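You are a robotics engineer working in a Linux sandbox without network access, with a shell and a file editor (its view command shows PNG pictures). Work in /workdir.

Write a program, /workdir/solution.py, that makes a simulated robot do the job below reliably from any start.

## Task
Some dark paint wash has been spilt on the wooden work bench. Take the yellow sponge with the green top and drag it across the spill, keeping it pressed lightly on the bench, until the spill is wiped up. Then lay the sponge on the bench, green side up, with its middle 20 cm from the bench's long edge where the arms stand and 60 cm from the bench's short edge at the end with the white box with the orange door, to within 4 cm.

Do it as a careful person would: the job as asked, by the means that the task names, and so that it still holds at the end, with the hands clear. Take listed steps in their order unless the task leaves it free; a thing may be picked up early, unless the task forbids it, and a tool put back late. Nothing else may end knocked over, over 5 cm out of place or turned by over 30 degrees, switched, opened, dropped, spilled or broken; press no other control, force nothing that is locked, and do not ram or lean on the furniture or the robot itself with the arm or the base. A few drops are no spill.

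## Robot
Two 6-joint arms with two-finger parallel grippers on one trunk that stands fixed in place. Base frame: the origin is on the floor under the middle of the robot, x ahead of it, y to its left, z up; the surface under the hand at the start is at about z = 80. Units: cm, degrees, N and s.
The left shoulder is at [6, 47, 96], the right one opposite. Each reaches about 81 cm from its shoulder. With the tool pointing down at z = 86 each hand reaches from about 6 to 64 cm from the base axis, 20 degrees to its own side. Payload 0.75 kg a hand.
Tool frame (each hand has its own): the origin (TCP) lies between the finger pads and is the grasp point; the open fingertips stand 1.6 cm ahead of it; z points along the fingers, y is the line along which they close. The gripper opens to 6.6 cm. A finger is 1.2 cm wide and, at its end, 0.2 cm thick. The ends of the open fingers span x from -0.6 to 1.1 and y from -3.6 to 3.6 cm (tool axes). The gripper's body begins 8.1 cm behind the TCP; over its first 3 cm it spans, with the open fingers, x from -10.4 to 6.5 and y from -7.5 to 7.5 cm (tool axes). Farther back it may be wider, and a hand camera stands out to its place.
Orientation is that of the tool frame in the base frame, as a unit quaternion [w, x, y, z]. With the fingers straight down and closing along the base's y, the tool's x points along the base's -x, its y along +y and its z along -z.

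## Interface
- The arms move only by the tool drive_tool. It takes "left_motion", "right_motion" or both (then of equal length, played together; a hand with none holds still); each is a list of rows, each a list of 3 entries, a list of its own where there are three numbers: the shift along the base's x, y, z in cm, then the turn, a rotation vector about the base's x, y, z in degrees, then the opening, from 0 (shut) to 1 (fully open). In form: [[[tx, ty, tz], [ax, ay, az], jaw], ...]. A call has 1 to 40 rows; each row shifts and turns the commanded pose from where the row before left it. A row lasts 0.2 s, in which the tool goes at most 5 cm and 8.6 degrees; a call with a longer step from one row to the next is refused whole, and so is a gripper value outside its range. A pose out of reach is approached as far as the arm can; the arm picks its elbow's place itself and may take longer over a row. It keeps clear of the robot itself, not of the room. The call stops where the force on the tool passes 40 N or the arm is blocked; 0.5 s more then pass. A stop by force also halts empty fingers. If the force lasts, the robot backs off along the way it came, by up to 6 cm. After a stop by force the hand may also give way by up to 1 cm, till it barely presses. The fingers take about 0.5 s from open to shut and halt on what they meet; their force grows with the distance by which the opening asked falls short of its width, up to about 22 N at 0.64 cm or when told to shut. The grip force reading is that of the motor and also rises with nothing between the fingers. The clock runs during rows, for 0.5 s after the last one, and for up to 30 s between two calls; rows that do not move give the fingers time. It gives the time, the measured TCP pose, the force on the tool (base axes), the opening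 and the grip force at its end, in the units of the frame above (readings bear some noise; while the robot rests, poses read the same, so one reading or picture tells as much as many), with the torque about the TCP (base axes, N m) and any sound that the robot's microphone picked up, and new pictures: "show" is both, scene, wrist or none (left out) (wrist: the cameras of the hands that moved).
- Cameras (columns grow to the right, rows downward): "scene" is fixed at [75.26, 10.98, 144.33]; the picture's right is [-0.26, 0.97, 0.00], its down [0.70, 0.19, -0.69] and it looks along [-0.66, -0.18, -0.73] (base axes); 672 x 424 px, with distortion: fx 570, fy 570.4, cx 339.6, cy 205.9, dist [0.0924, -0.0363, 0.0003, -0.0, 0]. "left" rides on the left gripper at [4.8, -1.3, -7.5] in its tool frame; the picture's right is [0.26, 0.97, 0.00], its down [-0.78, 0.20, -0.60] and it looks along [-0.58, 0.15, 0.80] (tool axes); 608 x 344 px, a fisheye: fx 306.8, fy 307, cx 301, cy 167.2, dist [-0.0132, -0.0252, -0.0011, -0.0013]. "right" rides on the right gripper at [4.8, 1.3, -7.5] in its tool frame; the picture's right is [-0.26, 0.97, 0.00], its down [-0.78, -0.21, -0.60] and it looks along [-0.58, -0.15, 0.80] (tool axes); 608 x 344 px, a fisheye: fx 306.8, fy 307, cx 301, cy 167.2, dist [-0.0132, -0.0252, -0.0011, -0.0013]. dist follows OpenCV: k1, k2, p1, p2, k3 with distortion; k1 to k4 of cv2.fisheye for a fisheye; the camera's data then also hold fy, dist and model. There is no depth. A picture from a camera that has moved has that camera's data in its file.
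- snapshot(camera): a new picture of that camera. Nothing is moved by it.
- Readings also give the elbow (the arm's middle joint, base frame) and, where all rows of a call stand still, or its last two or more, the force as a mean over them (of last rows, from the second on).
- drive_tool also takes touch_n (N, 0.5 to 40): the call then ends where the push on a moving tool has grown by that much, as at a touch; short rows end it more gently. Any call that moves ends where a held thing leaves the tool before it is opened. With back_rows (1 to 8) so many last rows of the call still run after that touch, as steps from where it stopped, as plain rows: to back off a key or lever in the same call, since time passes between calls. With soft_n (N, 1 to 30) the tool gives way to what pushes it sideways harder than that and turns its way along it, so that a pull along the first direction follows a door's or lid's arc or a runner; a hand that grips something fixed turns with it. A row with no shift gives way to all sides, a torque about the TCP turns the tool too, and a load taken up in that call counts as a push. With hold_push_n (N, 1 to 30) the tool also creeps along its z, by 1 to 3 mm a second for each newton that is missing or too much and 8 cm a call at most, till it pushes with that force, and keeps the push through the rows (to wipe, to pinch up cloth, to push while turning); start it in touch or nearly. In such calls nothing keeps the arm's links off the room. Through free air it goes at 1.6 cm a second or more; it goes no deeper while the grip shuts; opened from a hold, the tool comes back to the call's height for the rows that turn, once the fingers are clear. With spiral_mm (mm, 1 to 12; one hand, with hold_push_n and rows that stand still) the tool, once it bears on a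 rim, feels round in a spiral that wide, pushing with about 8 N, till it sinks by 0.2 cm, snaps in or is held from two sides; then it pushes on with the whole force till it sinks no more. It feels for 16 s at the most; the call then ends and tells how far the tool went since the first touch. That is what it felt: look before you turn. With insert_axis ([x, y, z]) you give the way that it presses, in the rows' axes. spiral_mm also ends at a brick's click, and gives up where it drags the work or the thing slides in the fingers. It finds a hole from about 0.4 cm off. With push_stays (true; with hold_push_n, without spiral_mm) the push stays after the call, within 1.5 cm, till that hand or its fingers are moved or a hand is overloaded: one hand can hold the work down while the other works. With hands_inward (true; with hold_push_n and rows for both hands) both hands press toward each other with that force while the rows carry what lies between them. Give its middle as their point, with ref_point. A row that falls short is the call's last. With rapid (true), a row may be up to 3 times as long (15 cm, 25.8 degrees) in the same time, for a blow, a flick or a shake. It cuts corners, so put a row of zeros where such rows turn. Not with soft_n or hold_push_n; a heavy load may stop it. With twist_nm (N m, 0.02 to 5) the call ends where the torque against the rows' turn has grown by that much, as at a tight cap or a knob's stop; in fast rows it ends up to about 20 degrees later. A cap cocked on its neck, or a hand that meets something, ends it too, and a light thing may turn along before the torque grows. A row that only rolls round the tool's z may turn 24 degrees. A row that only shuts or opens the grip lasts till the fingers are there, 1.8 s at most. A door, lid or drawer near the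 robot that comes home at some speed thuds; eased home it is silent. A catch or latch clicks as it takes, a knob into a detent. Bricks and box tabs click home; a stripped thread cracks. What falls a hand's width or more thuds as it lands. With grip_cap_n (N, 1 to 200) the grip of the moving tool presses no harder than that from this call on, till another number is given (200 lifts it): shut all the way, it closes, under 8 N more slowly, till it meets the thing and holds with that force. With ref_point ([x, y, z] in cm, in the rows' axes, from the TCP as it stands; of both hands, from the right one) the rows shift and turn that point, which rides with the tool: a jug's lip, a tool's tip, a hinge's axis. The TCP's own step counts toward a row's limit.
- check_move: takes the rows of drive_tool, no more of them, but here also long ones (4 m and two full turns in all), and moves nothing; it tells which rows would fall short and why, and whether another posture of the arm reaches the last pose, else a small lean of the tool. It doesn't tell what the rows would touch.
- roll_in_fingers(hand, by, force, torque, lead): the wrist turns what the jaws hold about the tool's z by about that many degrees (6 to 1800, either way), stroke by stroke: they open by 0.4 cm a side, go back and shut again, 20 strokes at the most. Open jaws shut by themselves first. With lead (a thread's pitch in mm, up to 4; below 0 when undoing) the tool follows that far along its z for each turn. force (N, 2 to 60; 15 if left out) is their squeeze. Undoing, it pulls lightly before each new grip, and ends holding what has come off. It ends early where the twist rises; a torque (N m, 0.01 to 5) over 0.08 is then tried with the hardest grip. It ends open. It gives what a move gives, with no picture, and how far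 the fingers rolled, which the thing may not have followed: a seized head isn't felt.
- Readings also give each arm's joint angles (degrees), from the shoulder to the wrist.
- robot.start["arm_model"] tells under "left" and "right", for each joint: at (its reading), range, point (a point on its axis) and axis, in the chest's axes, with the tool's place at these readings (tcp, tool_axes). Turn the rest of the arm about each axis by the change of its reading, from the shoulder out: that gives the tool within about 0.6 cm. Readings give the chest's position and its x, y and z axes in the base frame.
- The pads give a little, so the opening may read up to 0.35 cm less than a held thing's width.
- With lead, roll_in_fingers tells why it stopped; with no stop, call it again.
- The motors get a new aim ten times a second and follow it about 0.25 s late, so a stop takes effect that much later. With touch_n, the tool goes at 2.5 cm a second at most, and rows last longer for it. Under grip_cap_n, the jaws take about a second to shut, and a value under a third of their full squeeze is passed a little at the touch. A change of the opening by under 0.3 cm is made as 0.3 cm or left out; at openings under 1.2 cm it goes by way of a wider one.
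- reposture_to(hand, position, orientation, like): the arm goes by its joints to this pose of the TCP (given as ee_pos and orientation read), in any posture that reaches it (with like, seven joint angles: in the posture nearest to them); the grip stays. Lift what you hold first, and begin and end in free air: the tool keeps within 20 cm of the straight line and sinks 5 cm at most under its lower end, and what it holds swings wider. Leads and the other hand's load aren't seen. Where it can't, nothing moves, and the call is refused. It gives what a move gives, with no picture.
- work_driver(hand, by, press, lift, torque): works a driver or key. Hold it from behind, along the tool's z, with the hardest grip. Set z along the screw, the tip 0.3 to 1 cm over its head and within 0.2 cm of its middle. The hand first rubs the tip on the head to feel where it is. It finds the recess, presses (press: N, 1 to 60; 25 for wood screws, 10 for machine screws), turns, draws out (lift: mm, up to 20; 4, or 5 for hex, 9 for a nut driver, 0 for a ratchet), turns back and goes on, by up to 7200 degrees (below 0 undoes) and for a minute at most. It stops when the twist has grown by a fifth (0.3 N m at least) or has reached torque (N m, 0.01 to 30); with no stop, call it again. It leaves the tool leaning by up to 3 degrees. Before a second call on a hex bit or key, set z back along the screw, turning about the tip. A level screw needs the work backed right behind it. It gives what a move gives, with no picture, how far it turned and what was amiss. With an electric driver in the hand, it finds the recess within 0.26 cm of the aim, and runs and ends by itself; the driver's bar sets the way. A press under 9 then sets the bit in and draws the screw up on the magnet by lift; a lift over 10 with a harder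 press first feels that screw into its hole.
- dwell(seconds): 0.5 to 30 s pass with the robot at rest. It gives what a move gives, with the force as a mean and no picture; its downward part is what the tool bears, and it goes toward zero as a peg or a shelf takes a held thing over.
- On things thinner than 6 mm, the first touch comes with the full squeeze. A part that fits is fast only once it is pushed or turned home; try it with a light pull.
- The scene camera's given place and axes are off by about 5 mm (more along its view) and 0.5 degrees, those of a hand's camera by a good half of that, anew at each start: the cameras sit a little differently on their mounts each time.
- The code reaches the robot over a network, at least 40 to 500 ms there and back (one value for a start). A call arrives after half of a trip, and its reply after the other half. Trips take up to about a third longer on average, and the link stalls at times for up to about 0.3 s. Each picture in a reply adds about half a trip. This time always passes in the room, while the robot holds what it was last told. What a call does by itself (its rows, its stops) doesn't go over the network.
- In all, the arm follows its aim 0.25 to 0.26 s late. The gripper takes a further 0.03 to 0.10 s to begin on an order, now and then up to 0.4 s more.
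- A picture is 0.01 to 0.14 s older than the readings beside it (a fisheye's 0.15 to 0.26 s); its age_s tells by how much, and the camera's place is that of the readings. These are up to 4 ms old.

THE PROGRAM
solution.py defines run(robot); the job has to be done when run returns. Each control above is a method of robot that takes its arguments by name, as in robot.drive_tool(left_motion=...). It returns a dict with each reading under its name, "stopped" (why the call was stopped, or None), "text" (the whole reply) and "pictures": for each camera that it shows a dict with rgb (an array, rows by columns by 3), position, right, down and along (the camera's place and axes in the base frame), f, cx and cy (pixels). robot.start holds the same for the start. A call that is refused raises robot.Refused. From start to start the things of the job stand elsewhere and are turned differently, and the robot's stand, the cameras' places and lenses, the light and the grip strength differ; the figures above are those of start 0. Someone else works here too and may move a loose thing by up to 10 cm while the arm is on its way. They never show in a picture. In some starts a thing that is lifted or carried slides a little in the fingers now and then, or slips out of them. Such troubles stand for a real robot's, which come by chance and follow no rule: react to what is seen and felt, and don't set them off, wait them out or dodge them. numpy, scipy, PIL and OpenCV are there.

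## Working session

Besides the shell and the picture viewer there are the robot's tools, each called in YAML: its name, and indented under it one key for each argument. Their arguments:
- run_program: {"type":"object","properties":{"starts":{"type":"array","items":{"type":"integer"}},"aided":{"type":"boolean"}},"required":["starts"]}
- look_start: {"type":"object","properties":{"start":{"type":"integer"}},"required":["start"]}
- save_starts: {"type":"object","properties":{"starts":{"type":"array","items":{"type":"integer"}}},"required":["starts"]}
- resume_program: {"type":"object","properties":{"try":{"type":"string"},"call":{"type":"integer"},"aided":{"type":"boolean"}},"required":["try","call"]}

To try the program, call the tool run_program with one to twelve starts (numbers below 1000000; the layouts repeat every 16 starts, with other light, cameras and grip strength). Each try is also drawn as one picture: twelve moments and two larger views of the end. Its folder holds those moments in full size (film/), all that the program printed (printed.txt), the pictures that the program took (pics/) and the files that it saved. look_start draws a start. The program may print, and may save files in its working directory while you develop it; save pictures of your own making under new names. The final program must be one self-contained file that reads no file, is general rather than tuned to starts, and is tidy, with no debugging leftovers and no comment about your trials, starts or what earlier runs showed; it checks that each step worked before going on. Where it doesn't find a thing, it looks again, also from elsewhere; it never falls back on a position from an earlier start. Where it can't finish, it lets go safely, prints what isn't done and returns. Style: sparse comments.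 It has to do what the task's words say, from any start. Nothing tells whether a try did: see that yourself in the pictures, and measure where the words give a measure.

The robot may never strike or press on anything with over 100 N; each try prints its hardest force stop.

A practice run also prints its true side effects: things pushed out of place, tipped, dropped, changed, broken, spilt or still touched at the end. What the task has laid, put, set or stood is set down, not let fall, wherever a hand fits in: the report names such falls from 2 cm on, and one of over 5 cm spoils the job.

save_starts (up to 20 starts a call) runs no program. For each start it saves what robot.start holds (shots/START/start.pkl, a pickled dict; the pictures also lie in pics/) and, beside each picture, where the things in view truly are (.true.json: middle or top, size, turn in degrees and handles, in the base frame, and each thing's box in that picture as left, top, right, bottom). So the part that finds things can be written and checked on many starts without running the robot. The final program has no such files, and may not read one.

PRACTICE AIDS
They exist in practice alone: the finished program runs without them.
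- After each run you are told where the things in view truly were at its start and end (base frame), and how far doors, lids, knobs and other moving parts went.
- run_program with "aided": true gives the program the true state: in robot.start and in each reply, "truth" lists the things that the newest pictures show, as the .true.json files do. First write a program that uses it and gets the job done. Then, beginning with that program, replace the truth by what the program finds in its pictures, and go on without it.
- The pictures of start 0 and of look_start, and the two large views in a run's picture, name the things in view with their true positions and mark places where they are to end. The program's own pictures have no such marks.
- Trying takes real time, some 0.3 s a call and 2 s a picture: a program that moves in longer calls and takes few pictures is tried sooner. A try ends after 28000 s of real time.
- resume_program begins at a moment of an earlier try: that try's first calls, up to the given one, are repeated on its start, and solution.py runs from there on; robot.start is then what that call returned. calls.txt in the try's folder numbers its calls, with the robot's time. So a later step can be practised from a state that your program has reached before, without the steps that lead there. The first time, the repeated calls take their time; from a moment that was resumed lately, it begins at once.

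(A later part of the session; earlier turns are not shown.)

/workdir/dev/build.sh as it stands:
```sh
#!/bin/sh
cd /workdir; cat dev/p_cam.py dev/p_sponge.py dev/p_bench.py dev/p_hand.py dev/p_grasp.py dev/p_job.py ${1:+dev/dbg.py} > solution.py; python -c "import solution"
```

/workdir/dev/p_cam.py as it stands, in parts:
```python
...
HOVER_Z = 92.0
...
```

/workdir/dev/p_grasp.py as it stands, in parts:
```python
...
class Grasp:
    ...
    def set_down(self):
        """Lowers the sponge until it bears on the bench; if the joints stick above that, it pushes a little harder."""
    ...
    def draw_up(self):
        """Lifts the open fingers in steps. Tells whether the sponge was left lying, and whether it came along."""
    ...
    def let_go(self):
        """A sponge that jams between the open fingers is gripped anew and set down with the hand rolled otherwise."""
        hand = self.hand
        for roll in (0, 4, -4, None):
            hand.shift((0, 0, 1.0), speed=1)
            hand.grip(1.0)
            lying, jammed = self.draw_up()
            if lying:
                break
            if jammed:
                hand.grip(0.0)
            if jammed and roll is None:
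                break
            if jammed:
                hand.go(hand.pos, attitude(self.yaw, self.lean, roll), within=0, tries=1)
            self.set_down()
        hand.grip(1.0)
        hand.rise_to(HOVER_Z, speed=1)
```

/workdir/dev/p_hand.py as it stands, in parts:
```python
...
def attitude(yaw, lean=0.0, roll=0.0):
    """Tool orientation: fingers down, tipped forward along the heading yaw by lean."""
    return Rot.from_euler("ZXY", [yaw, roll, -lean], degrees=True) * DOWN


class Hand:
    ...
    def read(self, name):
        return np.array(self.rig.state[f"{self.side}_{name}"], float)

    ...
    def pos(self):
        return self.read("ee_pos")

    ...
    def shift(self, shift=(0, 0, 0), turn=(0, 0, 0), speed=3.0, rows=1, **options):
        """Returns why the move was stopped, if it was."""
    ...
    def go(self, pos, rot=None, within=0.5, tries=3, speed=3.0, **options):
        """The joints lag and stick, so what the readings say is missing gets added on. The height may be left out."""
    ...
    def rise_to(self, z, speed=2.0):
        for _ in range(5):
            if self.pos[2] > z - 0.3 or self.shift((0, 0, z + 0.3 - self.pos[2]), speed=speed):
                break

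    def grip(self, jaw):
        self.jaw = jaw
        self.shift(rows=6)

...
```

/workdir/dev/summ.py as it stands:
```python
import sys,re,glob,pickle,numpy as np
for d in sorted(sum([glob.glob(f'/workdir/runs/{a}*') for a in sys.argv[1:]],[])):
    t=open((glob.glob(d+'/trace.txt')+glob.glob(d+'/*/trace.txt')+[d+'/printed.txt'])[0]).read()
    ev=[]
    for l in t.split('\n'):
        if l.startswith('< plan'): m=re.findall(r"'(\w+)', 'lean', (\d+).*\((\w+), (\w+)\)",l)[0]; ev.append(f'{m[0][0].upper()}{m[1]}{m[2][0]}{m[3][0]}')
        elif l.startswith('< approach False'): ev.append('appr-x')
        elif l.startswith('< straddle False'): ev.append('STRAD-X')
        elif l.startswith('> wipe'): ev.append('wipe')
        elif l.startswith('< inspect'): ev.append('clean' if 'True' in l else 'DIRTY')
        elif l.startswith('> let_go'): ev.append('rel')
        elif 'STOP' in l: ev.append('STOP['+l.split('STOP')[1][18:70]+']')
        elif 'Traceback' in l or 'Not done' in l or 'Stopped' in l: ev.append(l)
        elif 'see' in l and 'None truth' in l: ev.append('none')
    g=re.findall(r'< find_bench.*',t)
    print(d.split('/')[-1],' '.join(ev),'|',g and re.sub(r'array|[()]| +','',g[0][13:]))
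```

resume_program:
  try: "017_start36"
  call: 89
  aided: true

```text
start 36: the program ran to its end; ended at 149 s after 25 calls; force stops 0; side effects: none; picture: runs/020_start36/film.png
truly, at the start (base frame, cm): sponge middle [29.6, 5.1, 81.6], turned 39.0 degrees; bench front strip top [35.0, 60.0, 80.0], turned -90.0 degrees; miniature cushion middle [51.0, 17.5, 80.4], turned -86.0 degrees; miniature log middle [52.9, 11.0, 80.7], turned -90.0 degrees; miniature log middle [53.2, 7.9, 80.7], turned -90.0 degrees; miniature log middle [53.8, 9.8, 80.7], turned -90.0 degrees; log dish middle [53.5, 8.5, 80.7], turned -90.0 degrees; miniature cushion middle [50.4, 27.4, 80.4], turned -122.0 degrees; miniature log middle [54.1, 6.2, 80.7], turned -90.0 degrees; miniature cushion middle [53.8, 21.6, 80.4], turned -55.0 degrees; miniature book middle [58.0, 13.6, 80.2], turned -55.0 degrees; grey brick panel middle [55.0, -19.5, 80.5], turned -93.0 degrees; miniature book middle [58.0, 19.0, 80.2], turned -105.0 degrees; miniature book middle [58.6, 16.3, 80.2], turned -80.0 degrees; white brick panel middle [54.5, -6.0, 80.5], turned -88.0 degrees; miniature cushion middle [53.2, 30.8, 80.4], turned -78.0 degrees
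truly, at the end (base frame, cm): sponge middle [42.3, 6.0, 81.6], turned 59.0 degrees; bench front strip top [35.0, 60.0, 80.0], turned -90.0 degrees; miniature log middle [53.2, 7.9, 80.7], turned -90.0 degrees; miniature log middle [54.1, 6.2, 80.7], turned -90.0 degrees; log dish middle [53.5, 8.5, 80.7], turned -90.0 degrees; miniature log middle [52.9, 11.0, 80.7], turned -90.0 degrees; miniature log middle [53.8, 9.8, 80.7], turned -90.0 degrees; miniature cushion middle [51.0, 17.5, 80.4], turned -86.0 degrees; white brick panel middle [54.5, -6.0, 80.5], turned -88.0 degrees; miniature book middle [58.0, 13.6, 80.2], turned -55.0 degrees; miniature book middle [58.6, 16.3, 80.2], turned -80.0 degrees; miniature cushion middle [53.8, 21.6, 80.4], turned -55.0 degrees; miniature book middle [58.0, 19.0, 80.2], turned -105.0 degrees; miniature fruit bowl middle [63.5, 14.5, 80.4], turned -90.0 degrees; miniature cushion middle [50.4, 27.4, 80.4], turned -122.0 degrees; miniature vase middle [63.5, 18.0, 80.8], turned -90.0 degrees
> let_go at #0
    #1 115s r  d [0. 0. 1.] p [41.99  5.45 82.57] [56.  23.6  8.7] F [2.1, 3.1, 0.5] g 3.01 30.6 
    #2 118s r  d [0. 0. 0.] p [41.78  5.2  82.56] [55.8 22.4  8.8] F [-7.1, -8.8, 2.6] g 6.59 0.0 
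    #4 119s r  d [0.  0.  1.5] p [41.53  4.94 82.62] [55.5 21.1  8.8] F [-9.2, -13.0, -4.0] g 6.59 0.1 
    #5 120s r  d [0.   0.   1.44] p [41.41  4.82 83.06] [55.4 20.   8.9] F [-4.4, -7.0, -7.2] g 6.59 0.1 
    #6 121s r  d [0. 0. 1.] p [41.41  4.78 83.46] [55.3 19.6  8.8] F [-1.9, -3.6, -9.3] g 6.59 0.0 
    #7 122s r  d [0.  0.  0.6] p [41.42  4.8  84.01] [55.4 19.5  8.9] F [-0.9, -2.9, -9.8] g 6.59 0.0 
  #8 see hand ([41.43, 5.07], 55.3, -1.66, [-0.5, -2.3]) truth ([41.6, 5.2, 83.1], 58.0, 2)
    #9 125s r  d [0. 0. 0.] p [41.56  4.99 84.63] [55.5 20.5  8.7] F [13.9, 18.2, -4.9] g 3.01 30.6 
    #10 126s r  d [0. 0. 0.] p [41.52  4.92 84.57] [56.8 19.8  0.4] F [-0.4, -0.8, -7.3] g 3.01 31.3 
    #11 129s rP d [0. 0. 0.] p [41.82  5.34 84.  ] [56.7 22.1  0.2] F [7.3, 9.7, 3.1] g 3.01 31.0 
    #12 131s rP d [0. 0. 0.] p [41.95  5.54 83.15] [56.7 23.1  0.1] F [0.5, -0.8, 8.0] g 3.01 30.5 
    #13 134s rP d [0. 0. 0.] p [41.96  5.56 83.15] [56.7 23.2  0.1] F [-0.7, -1.9, 9.1] g 3.01 31.0 
    #14 137s rP d [0. 0. 0.] p [42.    5.64 83.11] [56.6 23.4  0.1] F [4.7, 7.4, 11.1] g 3.01 30.8 
    #15 138s r  d [0. 0. 1.] p [41.95  5.6  83.12] [56.5 23.3  0.2] F [-2.9, -4.7, 2.1] g 3.01 30.2 
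    #16 140s r  d [0. 0. 0.] p [41.75  5.34 83.  ] [56.5 22.2  0.2] F [-2.4, -2.9, 2.1] g 6.59 0.1 
    #18 141s r  d [0.  0.  1.5] p [41.46  4.92 82.9 ] [56.5 20.5  0.2] F [-7.8, -13.8, -3.8] g 6.59 0.0 
    #19 142s r  d [0.  0.  1.6] p [41.45  4.93 83.72] [56.5 19.9  0.3] F [-5.5, -7.5, -6.6] g 6.59 0.1 
    #20 143s r  d [0.   0.   0.78] p [41.46  4.87 84.1 ] [56.6 19.5  0.1] F [-3.6, -5.0, -8.0] g 6.59 0.0 
  #21 see hand ([42.44, 6.26], 56.6, 0.35, [-2.0, -1.5]) truth ([42.3, 6.0, 81.6], 59.0, 0)
    #22 145s r  d [0.  0.  1.8] p [41.46  4.91 85.56] [56.5 19.3  0.1] F [-1.1, -2.4, -8.6] g 6.59 0.0 
  #23 see hand ([42.29, 6.12], 56.8, 0.06, [-2.1, -1.6]) truth ([42.3, 6.0, 81.6], 59.0, 0)
    #24 147s r  d [0. 0. 0.] p [41.48  4.94 85.74] [56.6 19.4  0. ] F [-0.2, -0.3, -9.5] g 6.59 0.0 
    #25 149s r  d [0.   0.   6.56] p [41.74  5.41 92.92] [56.6 19.9  0. ] F [-6.2, -10.0, -8.9] g 6.59 0.0 
< let_go None
```

```bash
cd /workdir; python - <<'EOF'
s=open('dev/p_grasp.py').read()
a=s.index("        for roll in (0, 4, -4, None):")
s=s[:a]+'''        for roll in (0, 4, -4, 0):
            hand.shift((0, 0, 1.0), speed=1)
            hand.grip(1.0)
            lying, jammed = self.draw_up()
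            if lying:
                break
            if jammed:
                hand.grip(0.0)
                hand.go(hand.pos, attitude(self.yaw, self.lean, roll), within=0, tries=1)
            self.set_down()
        else:
            hand.rise_to(hand.pos[2] + 1.5, speed=0.6)
            hand.grip(1.0)
        hand.rise_to(HOVER_Z, speed=1)
'''
open('dev/p_grasp.py','w').write(s)
EOF
sh dev/build.sh dbg
```

```text
(no output)
```

run_program:
  starts: [36,43,44,45,46,47,48,49,50,51,52,53]
  aided: true

```text
start 36: the program ran to its end; ended at 106 s after 81 calls; force stops 0; side effects: none; picture: runs/021_start36/film.png
truly, at the start (base frame, cm): sponge middle [29.6, 5.1, 81.6], turned 39.0 degrees; bench front strip top [35.0, 60.0, 80.0], turned -90.0 degrees; miniature cushion middle [51.0, 17.5, 80.4], turned -86.0 degrees; miniature log middle [52.9, 11.0, 80.7], turned -90.0 degrees; miniature log middle [53.2, 7.9, 80.7], turned -90.0 degrees; miniature log middle [53.8, 9.8, 80.7], turned -90.0 degrees; log dish middle [53.5, 8.5, 80.7], turned -90.0 degrees; miniature cushion middle [50.4, 27.4, 80.4], turned -122.0 degrees; miniature log middle [54.1, 6.2, 80.7], turned -90.0 degrees; miniature cushion middle [53.8, 21.6, 80.4], turned -55.0 degrees; miniature book middle [58.0, 13.6, 80.2], turned -55.0 degrees; grey brick panel middle [55.0, -19.5, 80.5], turned -93.0 degrees; miniature book middle [58.0, 19.0, 80.2], turned -105.0 degrees; miniature book middle [58.6, 16.3, 80.2], turned -80.0 degrees; white brick panel middle [54.5, -6.0, 80.5], turned -88.0 degrees; miniature cushion middle [53.2, 30.8, 80.4], turned -78.0 degrees
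truly, at the end (base frame, cm): sponge middle [41.7, 5.5, 81.6], turned 58.0 degrees; miniature cushion middle [50.4, 27.4, 80.4], turned -122.0 degrees; stirring stick middle [52.5, -36.0, 80.1], turned -84.0 degrees; miniature cushion middle [53.2, 30.8, 80.4], turned -78.0 degrees; mixing cup middle [55.0, -49.0, 82.5], turned -90.0 degrees; miniature cushion middle [53.8, 21.6, 80.4], turned -55.0 degrees; miniature cushion middle [51.0, 17.5, 80.4], turned -86.0 degrees; blue glue brush middle [58.1, -31.8, 80.4], turned -92.0 degrees; miniature potted palm middle [58.0, 25.0, 81.1], turned -70.0 degrees; grey brick panel middle [55.0, -19.5, 80.5], turned -93.0 degrees; red paint brush middle [61.4, -31.3, 80.4], turned -86.0 degrees; miniature console table middle [64.0, 30.0, 81.8], turned -88.0 degrees; miniature book middle [58.0, 19.0, 80.2], turned -105.0 degrees; miniature log middle [52.9, 11.0, 80.7], turned -90.0 degrees; brush water jar middle [66.0, -45.0, 84.2], turned -90.0 degrees; miniature book middle [58.6, 16.3, 80.2], turned -80.0 degrees
The spill is wiped up.
The sponge lies at its place.

start 43: the program ran to its end; ended at 104 s after 86 calls; force stops 0; side effects: none; picture: runs/021_start43/film.png
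truly, at the start (base frame, cm): sponge middle [29.4, 13.6, 81.6], turned -8.0 degrees; bench front strip top [35.0, 65.0, 80.0], turned -90.0 degrees; white brick panel middle [54.5, -1.0, 80.5], turned -88.0 degrees; grey brick panel middle [55.0, -14.5, 80.5], turned -93.0 degrees; miniature cushion middle [51.0, 22.5, 80.4], turned -86.0 degrees; miniature log middle [52.9, 16.0, 80.7], turned -90.0 degrees; miniature log middle [54.1, 11.2, 80.7], turned -90.0 degrees; miniature log middle [53.2, 12.9, 80.7], turned -90.0 degrees; miniature log middle [53.8, 14.8, 80.7], turned -90.0 degrees; log dish middle [53.5, 13.5, 80.7], turned -90.0 degrees; miniature cushion middle [50.4, 32.4, 80.4], turned -122.0 degrees; miniature cushion middle [53.8, 26.6, 80.4], turned -55.0 degrees; stirring stick middle [52.5, -31.0, 80.1], turned -84.0 degrees; blue glue brush middle [58.1, -26.8, 80.4], turned -92.0 degrees; miniature book middle [58.0, 18.6, 80.2], turned -55.0 degrees; miniature book middle [58.0, 24.0, 80.2], turned -105.0 degrees
truly, at the end (base frame, cm): sponge middle [40.5, 8.8, 81.6], turned -52.0 degrees; miniature cushion middle [50.4, 32.4, 80.4], turned -122.0 degrees; stirring stick middle [52.5, -31.0, 80.1], turned -84.0 degrees; miniature cushion middle [53.2, 35.8, 80.4], turned -78.0 degrees; mixing cup middle [55.0, -44.0, 82.5], turned -90.0 degrees; miniature cushion middle [51.0, 22.5, 80.4], turned -86.0 degrees; miniature cushion middle [53.8, 26.6, 80.4], turned -55.0 degrees; blue glue brush middle [58.1, -26.8, 80.4], turned -92.0 degrees; miniature book middle [58.0, 24.0, 80.2], turned -105.0 degrees; miniature log middle [52.9, 16.0, 80.7], turned -90.0 degrees; miniature console table middle [64.0, 35.0, 81.8], turned -88.0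 degrees; red paint brush middle [61.4, -26.3, 80.4], turned -86.0 degrees; miniature log middle [53.8, 14.8, 80.7], turned -90.0 degrees; miniature book middle [58.6, 21.3, 80.2], turned -80.0 degrees; grey brick panel middle [55.0, -14.5, 80.5], turned -93.0 degrees; log dish middle [53.5, 13.5, 80.7], turned -90.0 degrees
The spill is wiped up.
The sponge lies at its place.

start 44: the program ran to its end; ended at 100 s after 80 calls; force stops 0; side effects: none; picture: runs/021_start44/film.png
truly, at the start (base frame, cm): sponge middle [41.0, 13.0, 81.6], turned -26.0 degrees; bench front strip top [35.0, 65.0, 80.0], turned -90.0 degrees; white brick panel middle [54.5, -1.0, 80.5], turned -88.0 degrees; grey brick panel middle [55.0, -14.5, 80.5], turned -93.0 degrees; miniature cushion middle [51.0, 22.5, 80.4], turned -86.0 degrees; miniature log middle [52.9, 16.0, 80.7], turned -90.0 degrees; miniature log middle [53.2, 12.9, 80.7], turned -90.0 degrees; miniature log middle [53.8, 14.8, 80.7], turned -90.0 degrees; log dish middle [53.5, 13.5, 80.7], turned -90.0 degrees; miniature log middle [54.1, 11.2, 80.7], turned -90.0 degrees; miniature cushion middle [53.8, 26.6, 80.4], turned -55.0 degrees; miniature cushion middle [50.4, 32.4, 80.4], turned -122.0 degrees; miniature book middle [58.0, 18.6, 80.2], turned -55.0 degrees; stirring stick middle [52.5, -31.0, 80.1], turned -84.0 degrees; blue glue brush middle [58.1, -26.8, 80.4], turned -92.0 degrees; miniature book middle [58.6, 21.3, 80.2], turned -80.0 degrees
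truly, at the end (base frame, cm): sponge middle [41.0, 10.4, 81.6], turned -47.0 degrees; miniature cushion middle [50.4, 32.4, 80.4], turned -122.0 degrees; stirring stick middle [52.5, -31.0, 80.1], turned -84.0 degrees; mixing cup middle [55.0, -44.0, 82.5], turned -90.0 degrees; miniature cushion middle [51.0, 22.5, 80.4], turned -86.0 degrees; miniature cushion middle [53.8, 26.6, 80.4], turned -55.0 degrees; miniature potted palm middle [58.0, 30.0, 81.1], turned -70.0 degrees; blue glue brush middle [58.1, -26.8, 80.4], turned -92.0 degrees; miniature log middle [52.9, 16.0, 80.7], turned -90.0 degrees; miniature book middle [58.0, 24.0, 80.2], turned -105.0 degrees; red paint brush middle [61.4, -26.3, 80.4], turned -86.0 degrees; miniature console table middle [64.0, 35.0, 81.8], turned -88.0 degrees; grey brick panel middle [55.0, -14.5, 80.5], turned -93.0 degrees; miniature book middle [58.6, 21.3, 80.2], turned -80.0 degrees; log dish middle [53.5, 13.5, 80.7], turned -90.0 degrees; brush water jar middle [66.0, -40.0, 84.2], turned -90.0 degrees
The spill is wiped up.
The sponge lies at its place.

start 45: the program ran to its end; ended at 91 s after 78 calls; force stops 0; side effects: none; picture: runs/021_start45/film.png
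truly, at the start (base frame, cm): sponge middle [36.6, 12.4, 81.6], turned -44.0 degrees; bench front strip top [35.0, 65.0, 80.0], turned -90.0 degrees; miniature cushion middle [50.4, 32.4, 80.4], turned -122.0 degrees; miniature cushion middle [51.0, 22.5, 80.4], turned -86.0 degrees; miniature cushion middle [53.8, 26.6, 80.4], turned -55.0 degrees; miniature cushion middle [53.2, 35.8, 80.4], turned -78.0 degrees; miniature potted palm middle [58.0, 30.0, 81.1], turned -70.0 degrees; miniature book middle [58.0, 24.0, 80.2], turned -105.0 degrees; log dish middle [53.5, 13.5, 80.7], turned -90.0 degrees; miniature book middle [58.6, 21.3, 80.2], turned -80.0 degrees; miniature book middle [58.0, 18.6, 80.2], turned -55.0 degrees; grey brick panel middle [55.0, -14.5, 80.5], turned -93.0 degrees; white brick panel middle [54.5, -1.0, 80.5], turned -88.0 degrees; miniature console table middle [64.0, 35.0, 81.8], turned -88.0 degrees; miniature vase middle [63.5, 23.0, 80.8], turned -90.0 degrees; miniature coffee table middle [66.0, 28.5, 81.0], turned -93.0 degrees
truly, at the end (base frame, cm): sponge middle [40.8, 8.8, 81.6], turned -51.0 degrees; stirring stick middle [52.5, -31.0, 80.1], turned -84.0 degrees; mixing cup middle [55.0, -44.0, 82.5], turned -90.0 degrees; miniature cushion middle [51.0, 22.5, 80.4], turned -86.0 degrees; miniature cushion middle [53.8, 26.6, 80.4], turned -55.0 degrees; blue glue brush middle [58.1, -26.8, 80.4], turned -92.0 degrees; miniature log middle [52.9, 16.0, 80.7], turned -90.0 degrees; miniature book middle [58.0, 24.0, 80.2], turned -105.0 degrees; red paint brush middle [61.4, -26.3, 80.4], turned -86.0 degrees; miniature log middle [53.8, 14.8, 80.7], turned -90.0 degrees; grey brick panel middle [55.0, -14.5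, 80.5], turned -93.0 degrees; miniature book middle [58.6, 21.3, 80.2], turned -80.0 degrees; log dish middle [53.5, 13.5, 80.7], turned -90.0 degrees; miniature log middle [53.2, 12.9, 80.7], turned -90.0 degrees; miniature book middle [58.0, 18.6, 80.2], turned -55.0 degrees; brush water jar middle [66.0, -40.0, 84.2], turned -90.0 degrees
The spill is wiped up.
The sponge lies at its place.

start 46: the program ran to its end; ended at 94 s after 76 calls; force stops 0; side effects: none; picture: runs/021_start46/film.png
truly, at the start (base frame, cm): sponge middle [44.0, 10.3, 81.6], turned -164.0 degrees; bench front strip top [35.0, 65.0, 80.0], turned -90.0 degrees; miniature cushion middle [51.0, 22.5, 80.4], turned -86.0 degrees; miniature log middle [52.9, 16.0, 80.7], turned -90.0 degrees; miniature log middle [53.2, 12.9, 80.7], turned -90.0 degrees; miniature log middle [53.8, 14.8, 80.7], turned -90.0 degrees; log dish middle [53.5, 13.5, 80.7], turned -90.0 degrees; miniature log middle [54.1, 11.2, 80.7], turned -90.0 degrees; miniature cushion middle [53.8, 26.6, 80.4], turned -55.0 degrees; miniature cushion middle [50.4, 32.4, 80.4], turned -122.0 degrees; miniature book middle [58.0, 18.6, 80.2], turned -55.0 degrees; miniature book middle [58.0, 24.0, 80.2], turned -105.0 degrees; miniature book middle [58.6, 21.3, 80.2], turned -80.0 degrees; miniature potted palm middle [58.0, 30.0, 81.1], turned -70.0 degrees; miniature cushion middle [53.2, 35.8, 80.4], turned -78.0 degrees; white brick panel middle [54.5, -1.0, 80.5], turned -88.0 degrees
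truly, at the end (base frame, cm): sponge middle [41.1, 9.9, 81.6], turned 135.0 degrees; miniature cushion middle [50.4, 32.4, 80.4], turned -122.0 degrees; stirring stick middle [52.5, -31.0, 80.1], turned -84.0 degrees; mixing cup middle [55.0, -44.0, 82.5], turned -90.0 degrees; miniature cushion middle [51.0, 22.5, 80.4], turned -86.0 degrees; miniature cushion middle [53.8, 26.6, 80.4], turned -55.0 degrees; miniature potted palm middle [58.0, 30.0, 81.1], turned -70.0 degrees; blue glue brush middle [58.1, -26.8, 80.4], turned -92.0 degrees; miniature log middle [52.9, 16.0, 80.7], turned -90.0 degrees; miniature book middle [58.0, 24.0, 80.2], turned -105.0 degrees; red paint brush middle [61.4, -26.3, 80.4], turned -86.0 degrees; miniature console table middle [64.0, 35.0, 81.8], turned -88.0 degrees; miniature log middle [53.8, 14.8, 80.7], turned -90.0 degrees; grey brick panel middle [55.0, -14.5, 80.5], turned -93.0 degrees; miniature book middle [58.6, 21.3, 80.2], turned -80.0 degrees; log dish middle [53.5, 13.5, 80.7], turned -90.0 degrees
The spill is wiped up.
The sponge lies at its place.

start 47: the program ran to its end; ended at 96 s after 76 calls; force stops 0; side effects: none; picture: runs/021_start47/film.png
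truly, at the start (base frame, cm): sponge middle [34.5, 11.6, 81.6], turned -10.0 degrees; bench front strip top [35.0, 65.0, 80.0], turned -90.0 degrees; miniature cushion middle [50.4, 32.4, 80.4], turned -122.0 degrees; miniature cushion middle [51.0, 22.5, 80.4], turned -86.0 degrees; miniature cushion middle [53.2, 35.8, 80.4], turned -78.0 degrees; miniature cushion middle [53.8, 26.6, 80.4], turned -55.0 degrees; miniature potted palm middle [58.0, 30.0, 81.1], turned -70.0 degrees; miniature book middle [58.0, 24.0, 80.2], turned -105.0 degrees; miniature console table middle [64.0, 35.0, 81.8], turned -88.0 degrees; log dish middle [53.5, 13.5, 80.7], turned -90.0 degrees; miniature log middle [53.2, 12.9, 80.7], turned -90.0 degrees; miniature vase middle [63.5, 23.0, 80.8], turned -90.0 degrees; miniature log middle [54.1, 11.2, 80.7], turned -90.0 degrees; miniature coffee table middle [66.0, 28.5, 81.0], turned -93.0 degrees; white brick panel middle [54.5, -1.0, 80.5], turned -88.0 degrees; miniature floor lamp middle [70.5, 20.0, 84.1], turned -90.0 degrees
truly, at the end (base frame, cm): sponge middle [40.9, 9.2, 81.6], turned -49.0 degrees; stirring stick middle [52.5, -31.0, 80.1], turned -84.0 degrees; mixing cup middle [55.0, -44.0, 82.5], turned -90.0 degrees; miniature cushion middle [51.0, 22.5, 80.4], turned -86.0 degrees; miniature cushion middle [53.8, 26.6, 80.4], turned -55.0 degrees; blue glue brush middle [58.1, -26.8, 80.4], turned -92.0 degrees; miniature book middle [58.0, 24.0, 80.2], turned -105.0 degrees; miniature log middle [52.9, 16.0, 80.7], turned -90.0 degrees; miniature console table middle [64.0, 35.0, 81.8], turned -88.0 degrees; red paint brush middle [61.4, -26.3, 80.4], turned -86.0 degrees; miniature log middle [53.8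, 14.8, 80.7], turned -90.0 degrees; miniature book middle [58.6, 21.3, 80.2], turned -80.0 degrees; grey brick panel middle [55.0, -14.5, 80.5], turned -93.0 degrees; log dish middle [53.5, 13.5, 80.7], turned -90.0 degrees; miniature book middle [58.0, 18.6, 80.2], turned -55.0 degrees; brush water jar middle [66.0, -40.0, 84.2], turned -90.0 degrees
The spill is wiped up.
The sponge lies at its place.

start 48: the program ran to its end; ended at 134 s after 91 calls; force stops 0; side effects: none; picture: runs/021_start48/film.png
truly, at the start (base frame, cm): sponge middle [39.5, 5.1, 81.6], turned 42.0 degrees; bench front strip top [35.0, 60.0, 80.0], turned -90.0 degrees; grey brick panel middle [55.0, -19.5, 80.5], turned -93.0 degrees; white brick panel middle [54.5, -6.0, 80.5], turned -88.0 degrees; miniature cushion middle [51.0, 17.5, 80.4], turned -86.0 degrees; stirring stick middle [52.5, -36.0, 80.1], turned -84.0 degrees; blue glue brush middle [58.1, -31.8, 80.4], turned -92.0 degrees; miniature log middle [52.9, 11.0, 80.7], turned -90.0 degrees; miniature cushion middle [50.4, 27.4, 80.4], turned -122.0 degrees; miniature log middle [53.8, 9.8, 80.7], turned -90.0 degrees; miniature log middle [53.2, 7.9, 80.7], turned -90.0 degrees; miniature log middle [54.1, 6.2, 80.7], turned -90.0 degrees; miniature cushion middle [53.8, 21.6, 80.4], turned -55.0 degrees; log dish middle [53.5, 8.5, 80.7], turned -90.0 degrees; red paint brush middle [61.4, -31.3, 80.4], turned -86.0 degrees; grey paint pot lid middle [69.5, -20.0, 85.3], turned -90.0 degrees
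truly, at the end (base frame, cm): sponge middle [41.0, 6.7, 81.6], turned 56.0 degrees; bench front strip top [35.0, 60.0, 80.0], turned -90.0 degrees; miniature cushion middle [50.4, 27.4, 80.4], turned -122.0 degrees; stirring stick middle [52.5, -36.0, 80.1], turned -84.0 degrees; miniature cushion middle [53.2, 30.8, 80.4], turned -78.0 degrees; mixing cup middle [55.0, -49.0, 82.5], turned -90.0 degrees; miniature cushion middle [53.8, 21.6, 80.4], turned -55.0 degrees; miniature cushion middle [51.0, 17.5, 80.4], turned -86.0 degrees; blue glue brush middle [58.1, -31.8, 80.4], turned -92.0 degrees; miniature potted palm middle [58.0, 25.0, 81.1], turned -70.0 degrees; grey brick panel middle [55.0, -19.5, 80.5], turned -93.0 degrees; red paint brush middle [61.4, -31.3, 80.4], turned -86.0 degrees; miniature console table middle [64.0, 30.0, 81.8], turned -88.0 degrees; miniature book middle [58.0, 19.0, 80.2], turned -105.0 degrees; miniature log middle [52.9, 11.0, 80.7], turned -90.0 degrees; brush water jar middle [66.0, -45.0, 84.2], turned -90.0 degrees
The spill is wiped up.
The sponge lies at its place.

start 49: the program ran to its end; ended at 481 s after 424 calls; force stops 0; side effects: none; picture: runs/021_start49/film.png
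truly, at the start (base frame, cm): sponge middle [44.0, 13.4, 81.6], turned -113.0 degrees; bench front strip top [35.0, 70.0, 80.0], turned -90.0 degrees; grey brick panel middle [55.0, -9.5, 80.5], turned -93.0 degrees; miniature cushion middle [51.0, 27.5, 80.4], turned -86.0 degrees; miniature log middle [52.9, 21.0, 80.7], turned -90.0 degrees; white brick panel middle [54.5, 4.0, 80.5], turned -88.0 degrees; miniature log middle [53.2, 17.9, 80.7], turned -90.0 degrees; miniature log middle [53.8, 19.8, 80.7], turned -90.0 degrees; log dish middle [53.5, 18.5, 80.7], turned -90.0 degrees; miniature log middle [54.1, 16.2, 80.7], turned -90.0 degrees; miniature cushion middle [53.8, 31.6, 80.4], turned -55.0 degrees; miniature cushion middle [50.4, 37.4, 80.4], turned -122.0 degrees; stirring stick middle [52.5, -26.0, 80.1], turned -84.0 degrees; blue glue brush middle [58.1, -21.8, 80.4], turned -92.0 degrees; miniature book middle [58.0, 23.6, 80.2], turned -55.0 degrees; miniature book middle [58.0, 29.0, 80.2], turned -105.0 degrees
truly, at the end (base frame, cm): sponge middle [40.2, 14.9, 81.6], turned -34.0 degrees; miniature cushion middle [50.4, 37.4, 80.4], turned -122.0 degrees; mixing cup middle [55.0, -39.0, 82.5], turned -90.0 degrees; miniature cushion middle [51.0, 27.5, 80.4], turned -86.0 degrees; miniature cushion middle [53.2, 40.8, 80.4], turned -78.0 degrees; stirring stick middle [52.5, -26.0, 80.1], turned -84.0 degrees; miniature cushion middle [53.8, 31.6, 80.4], turned -55.0 degrees; miniature potted palm middle [58.0, 35.0, 81.1], turned -70.0 degrees; miniature log middle [52.9, 21.0, 80.7], turned -90.0 degrees; miniature book middle [58.0, 29.0, 80.2], turned -105.0 degrees; miniature log middle [53.8, 19.8, 80.7], turned -90.0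 degrees; log dish middle [53.5, 18.5, 80.7], turned -90.0 degrees; miniature log middle [53.2, 17.9, 80.7], turned -90.0 degrees; miniature book middle [58.6, 26.3, 80.2], turned -80.0 degrees; blue glue brush middle [58.1, -21.8, 80.4], turned -92.0 degrees; miniature book middle [58.0, 23.6, 80.2], turned -55.0 degrees
The spill is wiped up.
The sponge lies at its place.

start 50: the program ran to its end; ended at 104 s after 84 calls; force stops 0; side effects: none; picture: runs/021_start50/film.png
truly, at the start (base frame, cm): sponge middle [41.4, 17.6, 81.6], turned -86.0 degrees; bench front strip top [35.0, 70.0, 80.0], turned -90.0 degrees; miniature cushion middle [50.4, 37.4, 80.4], turned -122.0 degrees; miniature cushion middle [53.2, 40.8, 80.4], turned -78.0 degrees; grey brick panel middle [55.0, -9.5, 80.5], turned -93.0 degrees; miniature cushion middle [53.8, 31.6, 80.4], turned -55.0 degrees; miniature cushion middle [51.0, 27.5, 80.4], turned -86.0 degrees; miniature potted palm middle [58.0, 35.0, 81.1], turned -70.0 degrees; miniature console table middle [64.0, 40.0, 81.8], turned -88.0 degrees; white brick panel middle [54.5, 4.0, 80.5], turned -88.0 degrees; miniature book middle [58.0, 29.0, 80.2], turned -105.0 degrees; stirring stick middle [52.5, -26.0, 80.1], turned -84.0 degrees; miniature log middle [52.9, 21.0, 80.7], turned -90.0 degrees; miniature book middle [58.6, 26.3, 80.2], turned -80.0 degrees; miniature log middle [53.8, 19.8, 80.7], turned -90.0 degrees; miniature book middle [58.0, 23.6, 80.2], turned -55.0 degrees
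truly, at the end (base frame, cm): sponge middle [40.9, 15.6, 81.6], turned -43.0 degrees; bench front strip top [35.0, 70.0, 80.0], turned -90.0 degrees; miniature cushion middle [50.4, 37.4, 80.4], turned -122.0 degrees; mixing cup middle [55.0, -39.0, 82.5], turned -90.0 degrees; miniature cushion middle [53.2, 40.8, 80.4], turned -78.0 degrees; miniature cushion middle [51.0, 27.5, 80.4], turned -86.0 degrees; miniature cushion middle [53.8, 31.6, 80.4], turned -55.0 degrees; stirring stick middle [52.5, -26.0, 80.1], turned -84.0 degrees; miniature potted palm middle [58.0, 35.0, 81.1], turned -70.0 degrees; miniature log middle [52.9, 21.0, 80.7], turned -90.0 degrees; miniature book middle [58.0, 29.0, 80.2], turned -105.0 degrees; miniature log middle [53.8, 19.8, 80.7], turned -90.0 degrees; log dish middle [53.5, 18.5, 80.7], turned -90.0 degrees; miniature log middle [53.2, 17.9, 80.7], turned -90.0 degrees; miniature book middle [58.6, 26.3, 80.2], turned -80.0 degrees; miniature book middle [58.0, 23.6, 80.2], turned -55.0 degrees
The spill is wiped up.
The sponge lies at its place.

start 51: the program ran to its end; ended at 116 s after 92 calls; force stops 0; side effects: none; picture: runs/021_start51/film.png
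truly, at the start (base frame, cm): sponge middle [37.5, 16.8, 81.6], turned -11.0 degrees; bench front strip top [35.0, 65.0, 80.0], turned -90.0 degrees; miniature cushion middle [51.0, 22.5, 80.4], turned -86.0 degrees; miniature log middle [52.9, 16.0, 80.7], turned -90.0 degrees; miniature log middle [53.2, 12.9, 80.7], turned -90.0 degrees; miniature log middle [53.8, 14.8, 80.7], turned -90.0 degrees; log dish middle [53.5, 13.5, 80.7], turned -90.0 degrees; miniature log middle [54.1, 11.2, 80.7], turned -90.0 degrees; grey brick panel middle [55.0, -14.5, 80.5], turned -93.0 degrees; miniature cushion middle [53.8, 26.6, 80.4], turned -55.0 degrees; miniature cushion middle [50.4, 32.4, 80.4], turned -122.0 degrees; white brick panel middle [54.5, -1.0, 80.5], turned -88.0 degrees; miniature book middle [58.0, 18.6, 80.2], turned -55.0 degrees; miniature book middle [58.6, 21.3, 80.2], turned -80.0 degrees; miniature book middle [58.0, 24.0, 80.2], turned -105.0 degrees; miniature potted palm middle [58.0, 30.0, 81.1], turned -70.0 degrees
truly, at the end (base frame, cm): sponge middle [40.5, 8.8, 81.6], turned -50.0 degrees; bench front strip top [35.0, 65.0, 80.0], turned -90.0 degrees; miniature cushion middle [50.4, 32.4, 80.4], turned -122.0 degrees; stirring stick middle [52.5, -31.0, 80.1], turned -84.0 degrees; miniature cushion middle [53.2, 35.8, 80.4], turned -78.0 degrees; mixing cup middle [55.0, -44.0, 82.5], turned -90.0 degrees; miniature cushion middle [51.0, 22.5, 80.4], turned -86.0 degrees; miniature cushion middle [53.8, 26.6, 80.4], turned -55.0 degrees; miniature potted palm middle [58.0, 30.0, 81.1], turned -70.0 degrees; blue glue brush middle [58.1, -26.8, 80.4], turned -92.0 degrees; miniature book middle [58.0, 24.0, 80.2], turned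 -105.0 degrees; miniature log middle [52.9, 16.0, 80.7], turned -90.0 degrees; miniature console table middle [64.0, 35.0, 81.8], turned -88.0 degrees; red paint brush middle [61.4, -26.3, 80.4], turned -86.0 degrees; miniature log middle [53.8, 14.8, 80.7], turned -90.0 degrees; miniature book middle [58.6, 21.3, 80.2], turned -80.0 degrees
The spill is wiped up.
The sponge lies at its place.

start 52: the program ran to its end; ended at 137 s after 84 calls; force stops 0; side effects: none; picture: runs/021_start52/film.png
truly, at the start (base frame, cm): sponge middle [29.6, 5.1, 81.6], turned 39.0 degrees; bench front strip top [35.0, 60.0, 80.0], turned -90.0 degrees; white brick panel middle [54.5, -6.0, 80.5], turned -88.0 degrees; grey brick panel middle [55.0, -19.5, 80.5], turned -93.0 degrees; miniature cushion middle [51.0, 17.5, 80.4], turned -86.0 degrees; miniature log middle [52.9, 11.0, 80.7], turned -90.0 degrees; miniature cushion middle [50.4, 27.4, 80.4], turned -122.0 degrees; miniature log middle [53.8, 9.8, 80.7], turned -90.0 degrees; miniature log middle [53.2, 7.9, 80.7], turned -90.0 degrees; miniature cushion middle [53.8, 21.6, 80.4], turned -55.0 degrees; log dish middle [53.5, 8.5, 80.7], turned -90.0 degrees; miniature log middle [54.1, 6.2, 80.7], turned -90.0 degrees; stirring stick middle [52.5, -36.0, 80.1], turned -84.0 degrees; miniature cushion middle [53.2, 30.8, 80.4], turned -78.0 degrees; miniature book middle [58.0, 13.6, 80.2], turned -55.0 degrees; blue glue brush middle [58.1, -31.8, 80.4], turned -92.0 degrees
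truly, at the end (base frame, cm): sponge middle [40.4, 5.9, 81.6], turned 59.0 degrees; stirring stick middle [52.5, -36.0, 80.1], turned -84.0 degrees; miniature cushion middle [50.4, 27.4, 80.4], turned -122.0 degrees; miniature cushion middle [53.2, 30.8, 80.4], turned -78.0 degrees; mixing cup middle [55.0, -49.0, 82.5], turned -90.0 degrees; miniature cushion middle [53.8, 21.6, 80.4], turned -55.0 degrees; blue glue brush middle [58.1, -31.8, 80.4], turned -92.0 degrees; miniature cushion middle [51.0, 17.5, 80.4], turned -86.0 degrees; miniature potted palm middle [58.0, 25.0, 81.1], turned -70.0 degrees; grey brick panel middle [55.0, -19.5, 80.5], turned -93.0 degrees; red paint brush middle [61.4, -31.3, 80.4], turned -86.0 degrees; miniature console table middle [64.0, 30.0, 81.8], turned -88.0 degrees; miniature book middle [58.0, 19.0, 80.2], turned -105.0 degrees; miniature log middle [52.9, 11.0, 80.7], turned -90.0 degrees; brush water jar middle [66.0, -45.0, 84.2], turned -90.0 degrees; miniature book middle [58.6, 16.3, 80.2], turned -80.0 degrees
The spill is wiped up.
The sponge lies at its place.

start 53: the program ran to its end; ended at 120 s after 89 calls; force stops 0; side effects: none; picture: runs/021_start53/film.png
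truly, at the start (base frame, cm): sponge middle [39.2, 5.1, 81.6], turned 52.0 degrees; bench front strip top [35.0, 65.0, 80.0], turned -90.0 degrees; grey brick panel middle [55.0, -14.5, 80.5], turned -93.0 degrees; white brick panel middle [54.5, -1.0, 80.5], turned -88.0 degrees; miniature log middle [54.1, 11.2, 80.7], turned -90.0 degrees; stirring stick middle [52.5, -31.0, 80.1], turned -84.0 degrees; miniature log middle [53.2, 12.9, 80.7], turned -90.0 degrees; blue glue brush middle [58.1, -26.8, 80.4], turned -92.0 degrees; log dish middle [53.5, 13.5, 80.7], turned -90.0 degrees; miniature log middle [53.8, 14.8, 80.7], turned -90.0 degrees; miniature log middle [52.9, 16.0, 80.7], turned -90.0 degrees; red paint brush middle [61.4, -26.3, 80.4], turned -86.0 degrees; plywood floor panel middle [66.5, -4.0, 80.4], turned -89.0 degrees; miniature cushion middle [51.0, 22.5, 80.4], turned -86.0 degrees; grey paint pot lid middle [69.5, -15.0, 85.3], turned -90.0 degrees; dark wash pot lid middle [68.6, -21.6, 85.3], turned -90.0 degrees
truly, at the end (base frame, cm): sponge middle [41.5, 10.6, 81.6], turned 136.0 degrees; stirring stick middle [52.5, -31.0, 80.1], turned -84.0 degrees; mixing cup middle [55.0, -44.0, 82.5], turned -90.0 degrees; miniature cushion middle [51.0, 22.5, 80.4], turned -86.0 degrees; miniature cushion middle [53.8, 26.6, 80.4], turned -55.0 degrees; miniature potted palm middle [58.0, 30.0, 81.1], turned -70.0 degrees; blue glue brush middle [58.1, -26.8, 80.4], turned -92.0 degrees; miniature log middle [52.9, 16.0, 80.7], turned -90.0 degrees; miniature book middle [58.0, 24.0, 80.2], turned -105.0 degrees; miniature console table middle [64.0, 35.0, 81.8], turned -88.0 degrees; red paint brush middle [61.4, -26.3, 80.4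], turned -86.0 degrees; miniature log middle [53.8, 14.8, 80.7], turned -90.0 degrees; miniature book middle [58.6, 21.3, 80.2], turned -80.0 degrees; grey brick panel middle [55.0, -14.5, 80.5], turned -93.0 degrees; log dish middle [53.5, 13.5, 80.7], turned -90.0 degrees; miniature log middle [53.2, 12.9, 80.7], turned -90.0 degrees
The spill is wiped up.
The sponge lies at its place.
```

```bash
cd /workdir; python dev/summ.py 021; wc -l dev/p_*.py solution.py
```

```text
021_start36 R30TT wipe clean rel | [21.5,-54.84],[41.5,5.16]
021_start43 L30TT appr-x none L30TT wipe clean rel | [20.51,-50.41],[40.76,9.51]
021_start44 L30TT wipe clean rel | [19.8,-49.51],[40.66,10.2]
021_start45 L30TT wipe clean rel | [20.57,-50.37],[41.15,9.43]
021_start46 L30TT wipe clean rel | [19.63,-50.39],[40.54,9.3]
021_start47 L30TT wipe clean rel | [21.63,-49.87],[41.19,10.28]
021_start48 R30TT appr-x R30TT wipe clean rel | [21.,-54.09],[41.,5.91]
021_start49 L20TT wipe DIRTY rel L20TT appr-x L20TT STRAD-X rel L30TT STRAD-X rel L20TT STRAD-X rel L30TT none STRAD-X rel L10TT wipe DIRTY rel L10TT wipe DIRTY rel L10TT wipe clean rel | [19.22,-44.71],[39.8,15.09]
021_start50 L25TT appr-x L25TT wipe clean rel | [21.12,-43.71],[40.83,16.39]
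021_start51 L30TT wipe clean rel | [20.48,-51.11],[40.5,8.88]
021_start52 R25TT wipe clean rel | [19.45,-54.68],[40.08,5.11]
021_start53 L30TT appr-x L30TT wipe clean rel | [20.71,-49.93],[41.1,9.94]
   90 dev/p_bench.py
   96 dev/p_cam.py
  181 dev/p_grasp.py
  100 dev/p_hand.py
  226 dev/p_job.py
  147 dev/p_sponge.py
  905 solution.py
 1745 total
```

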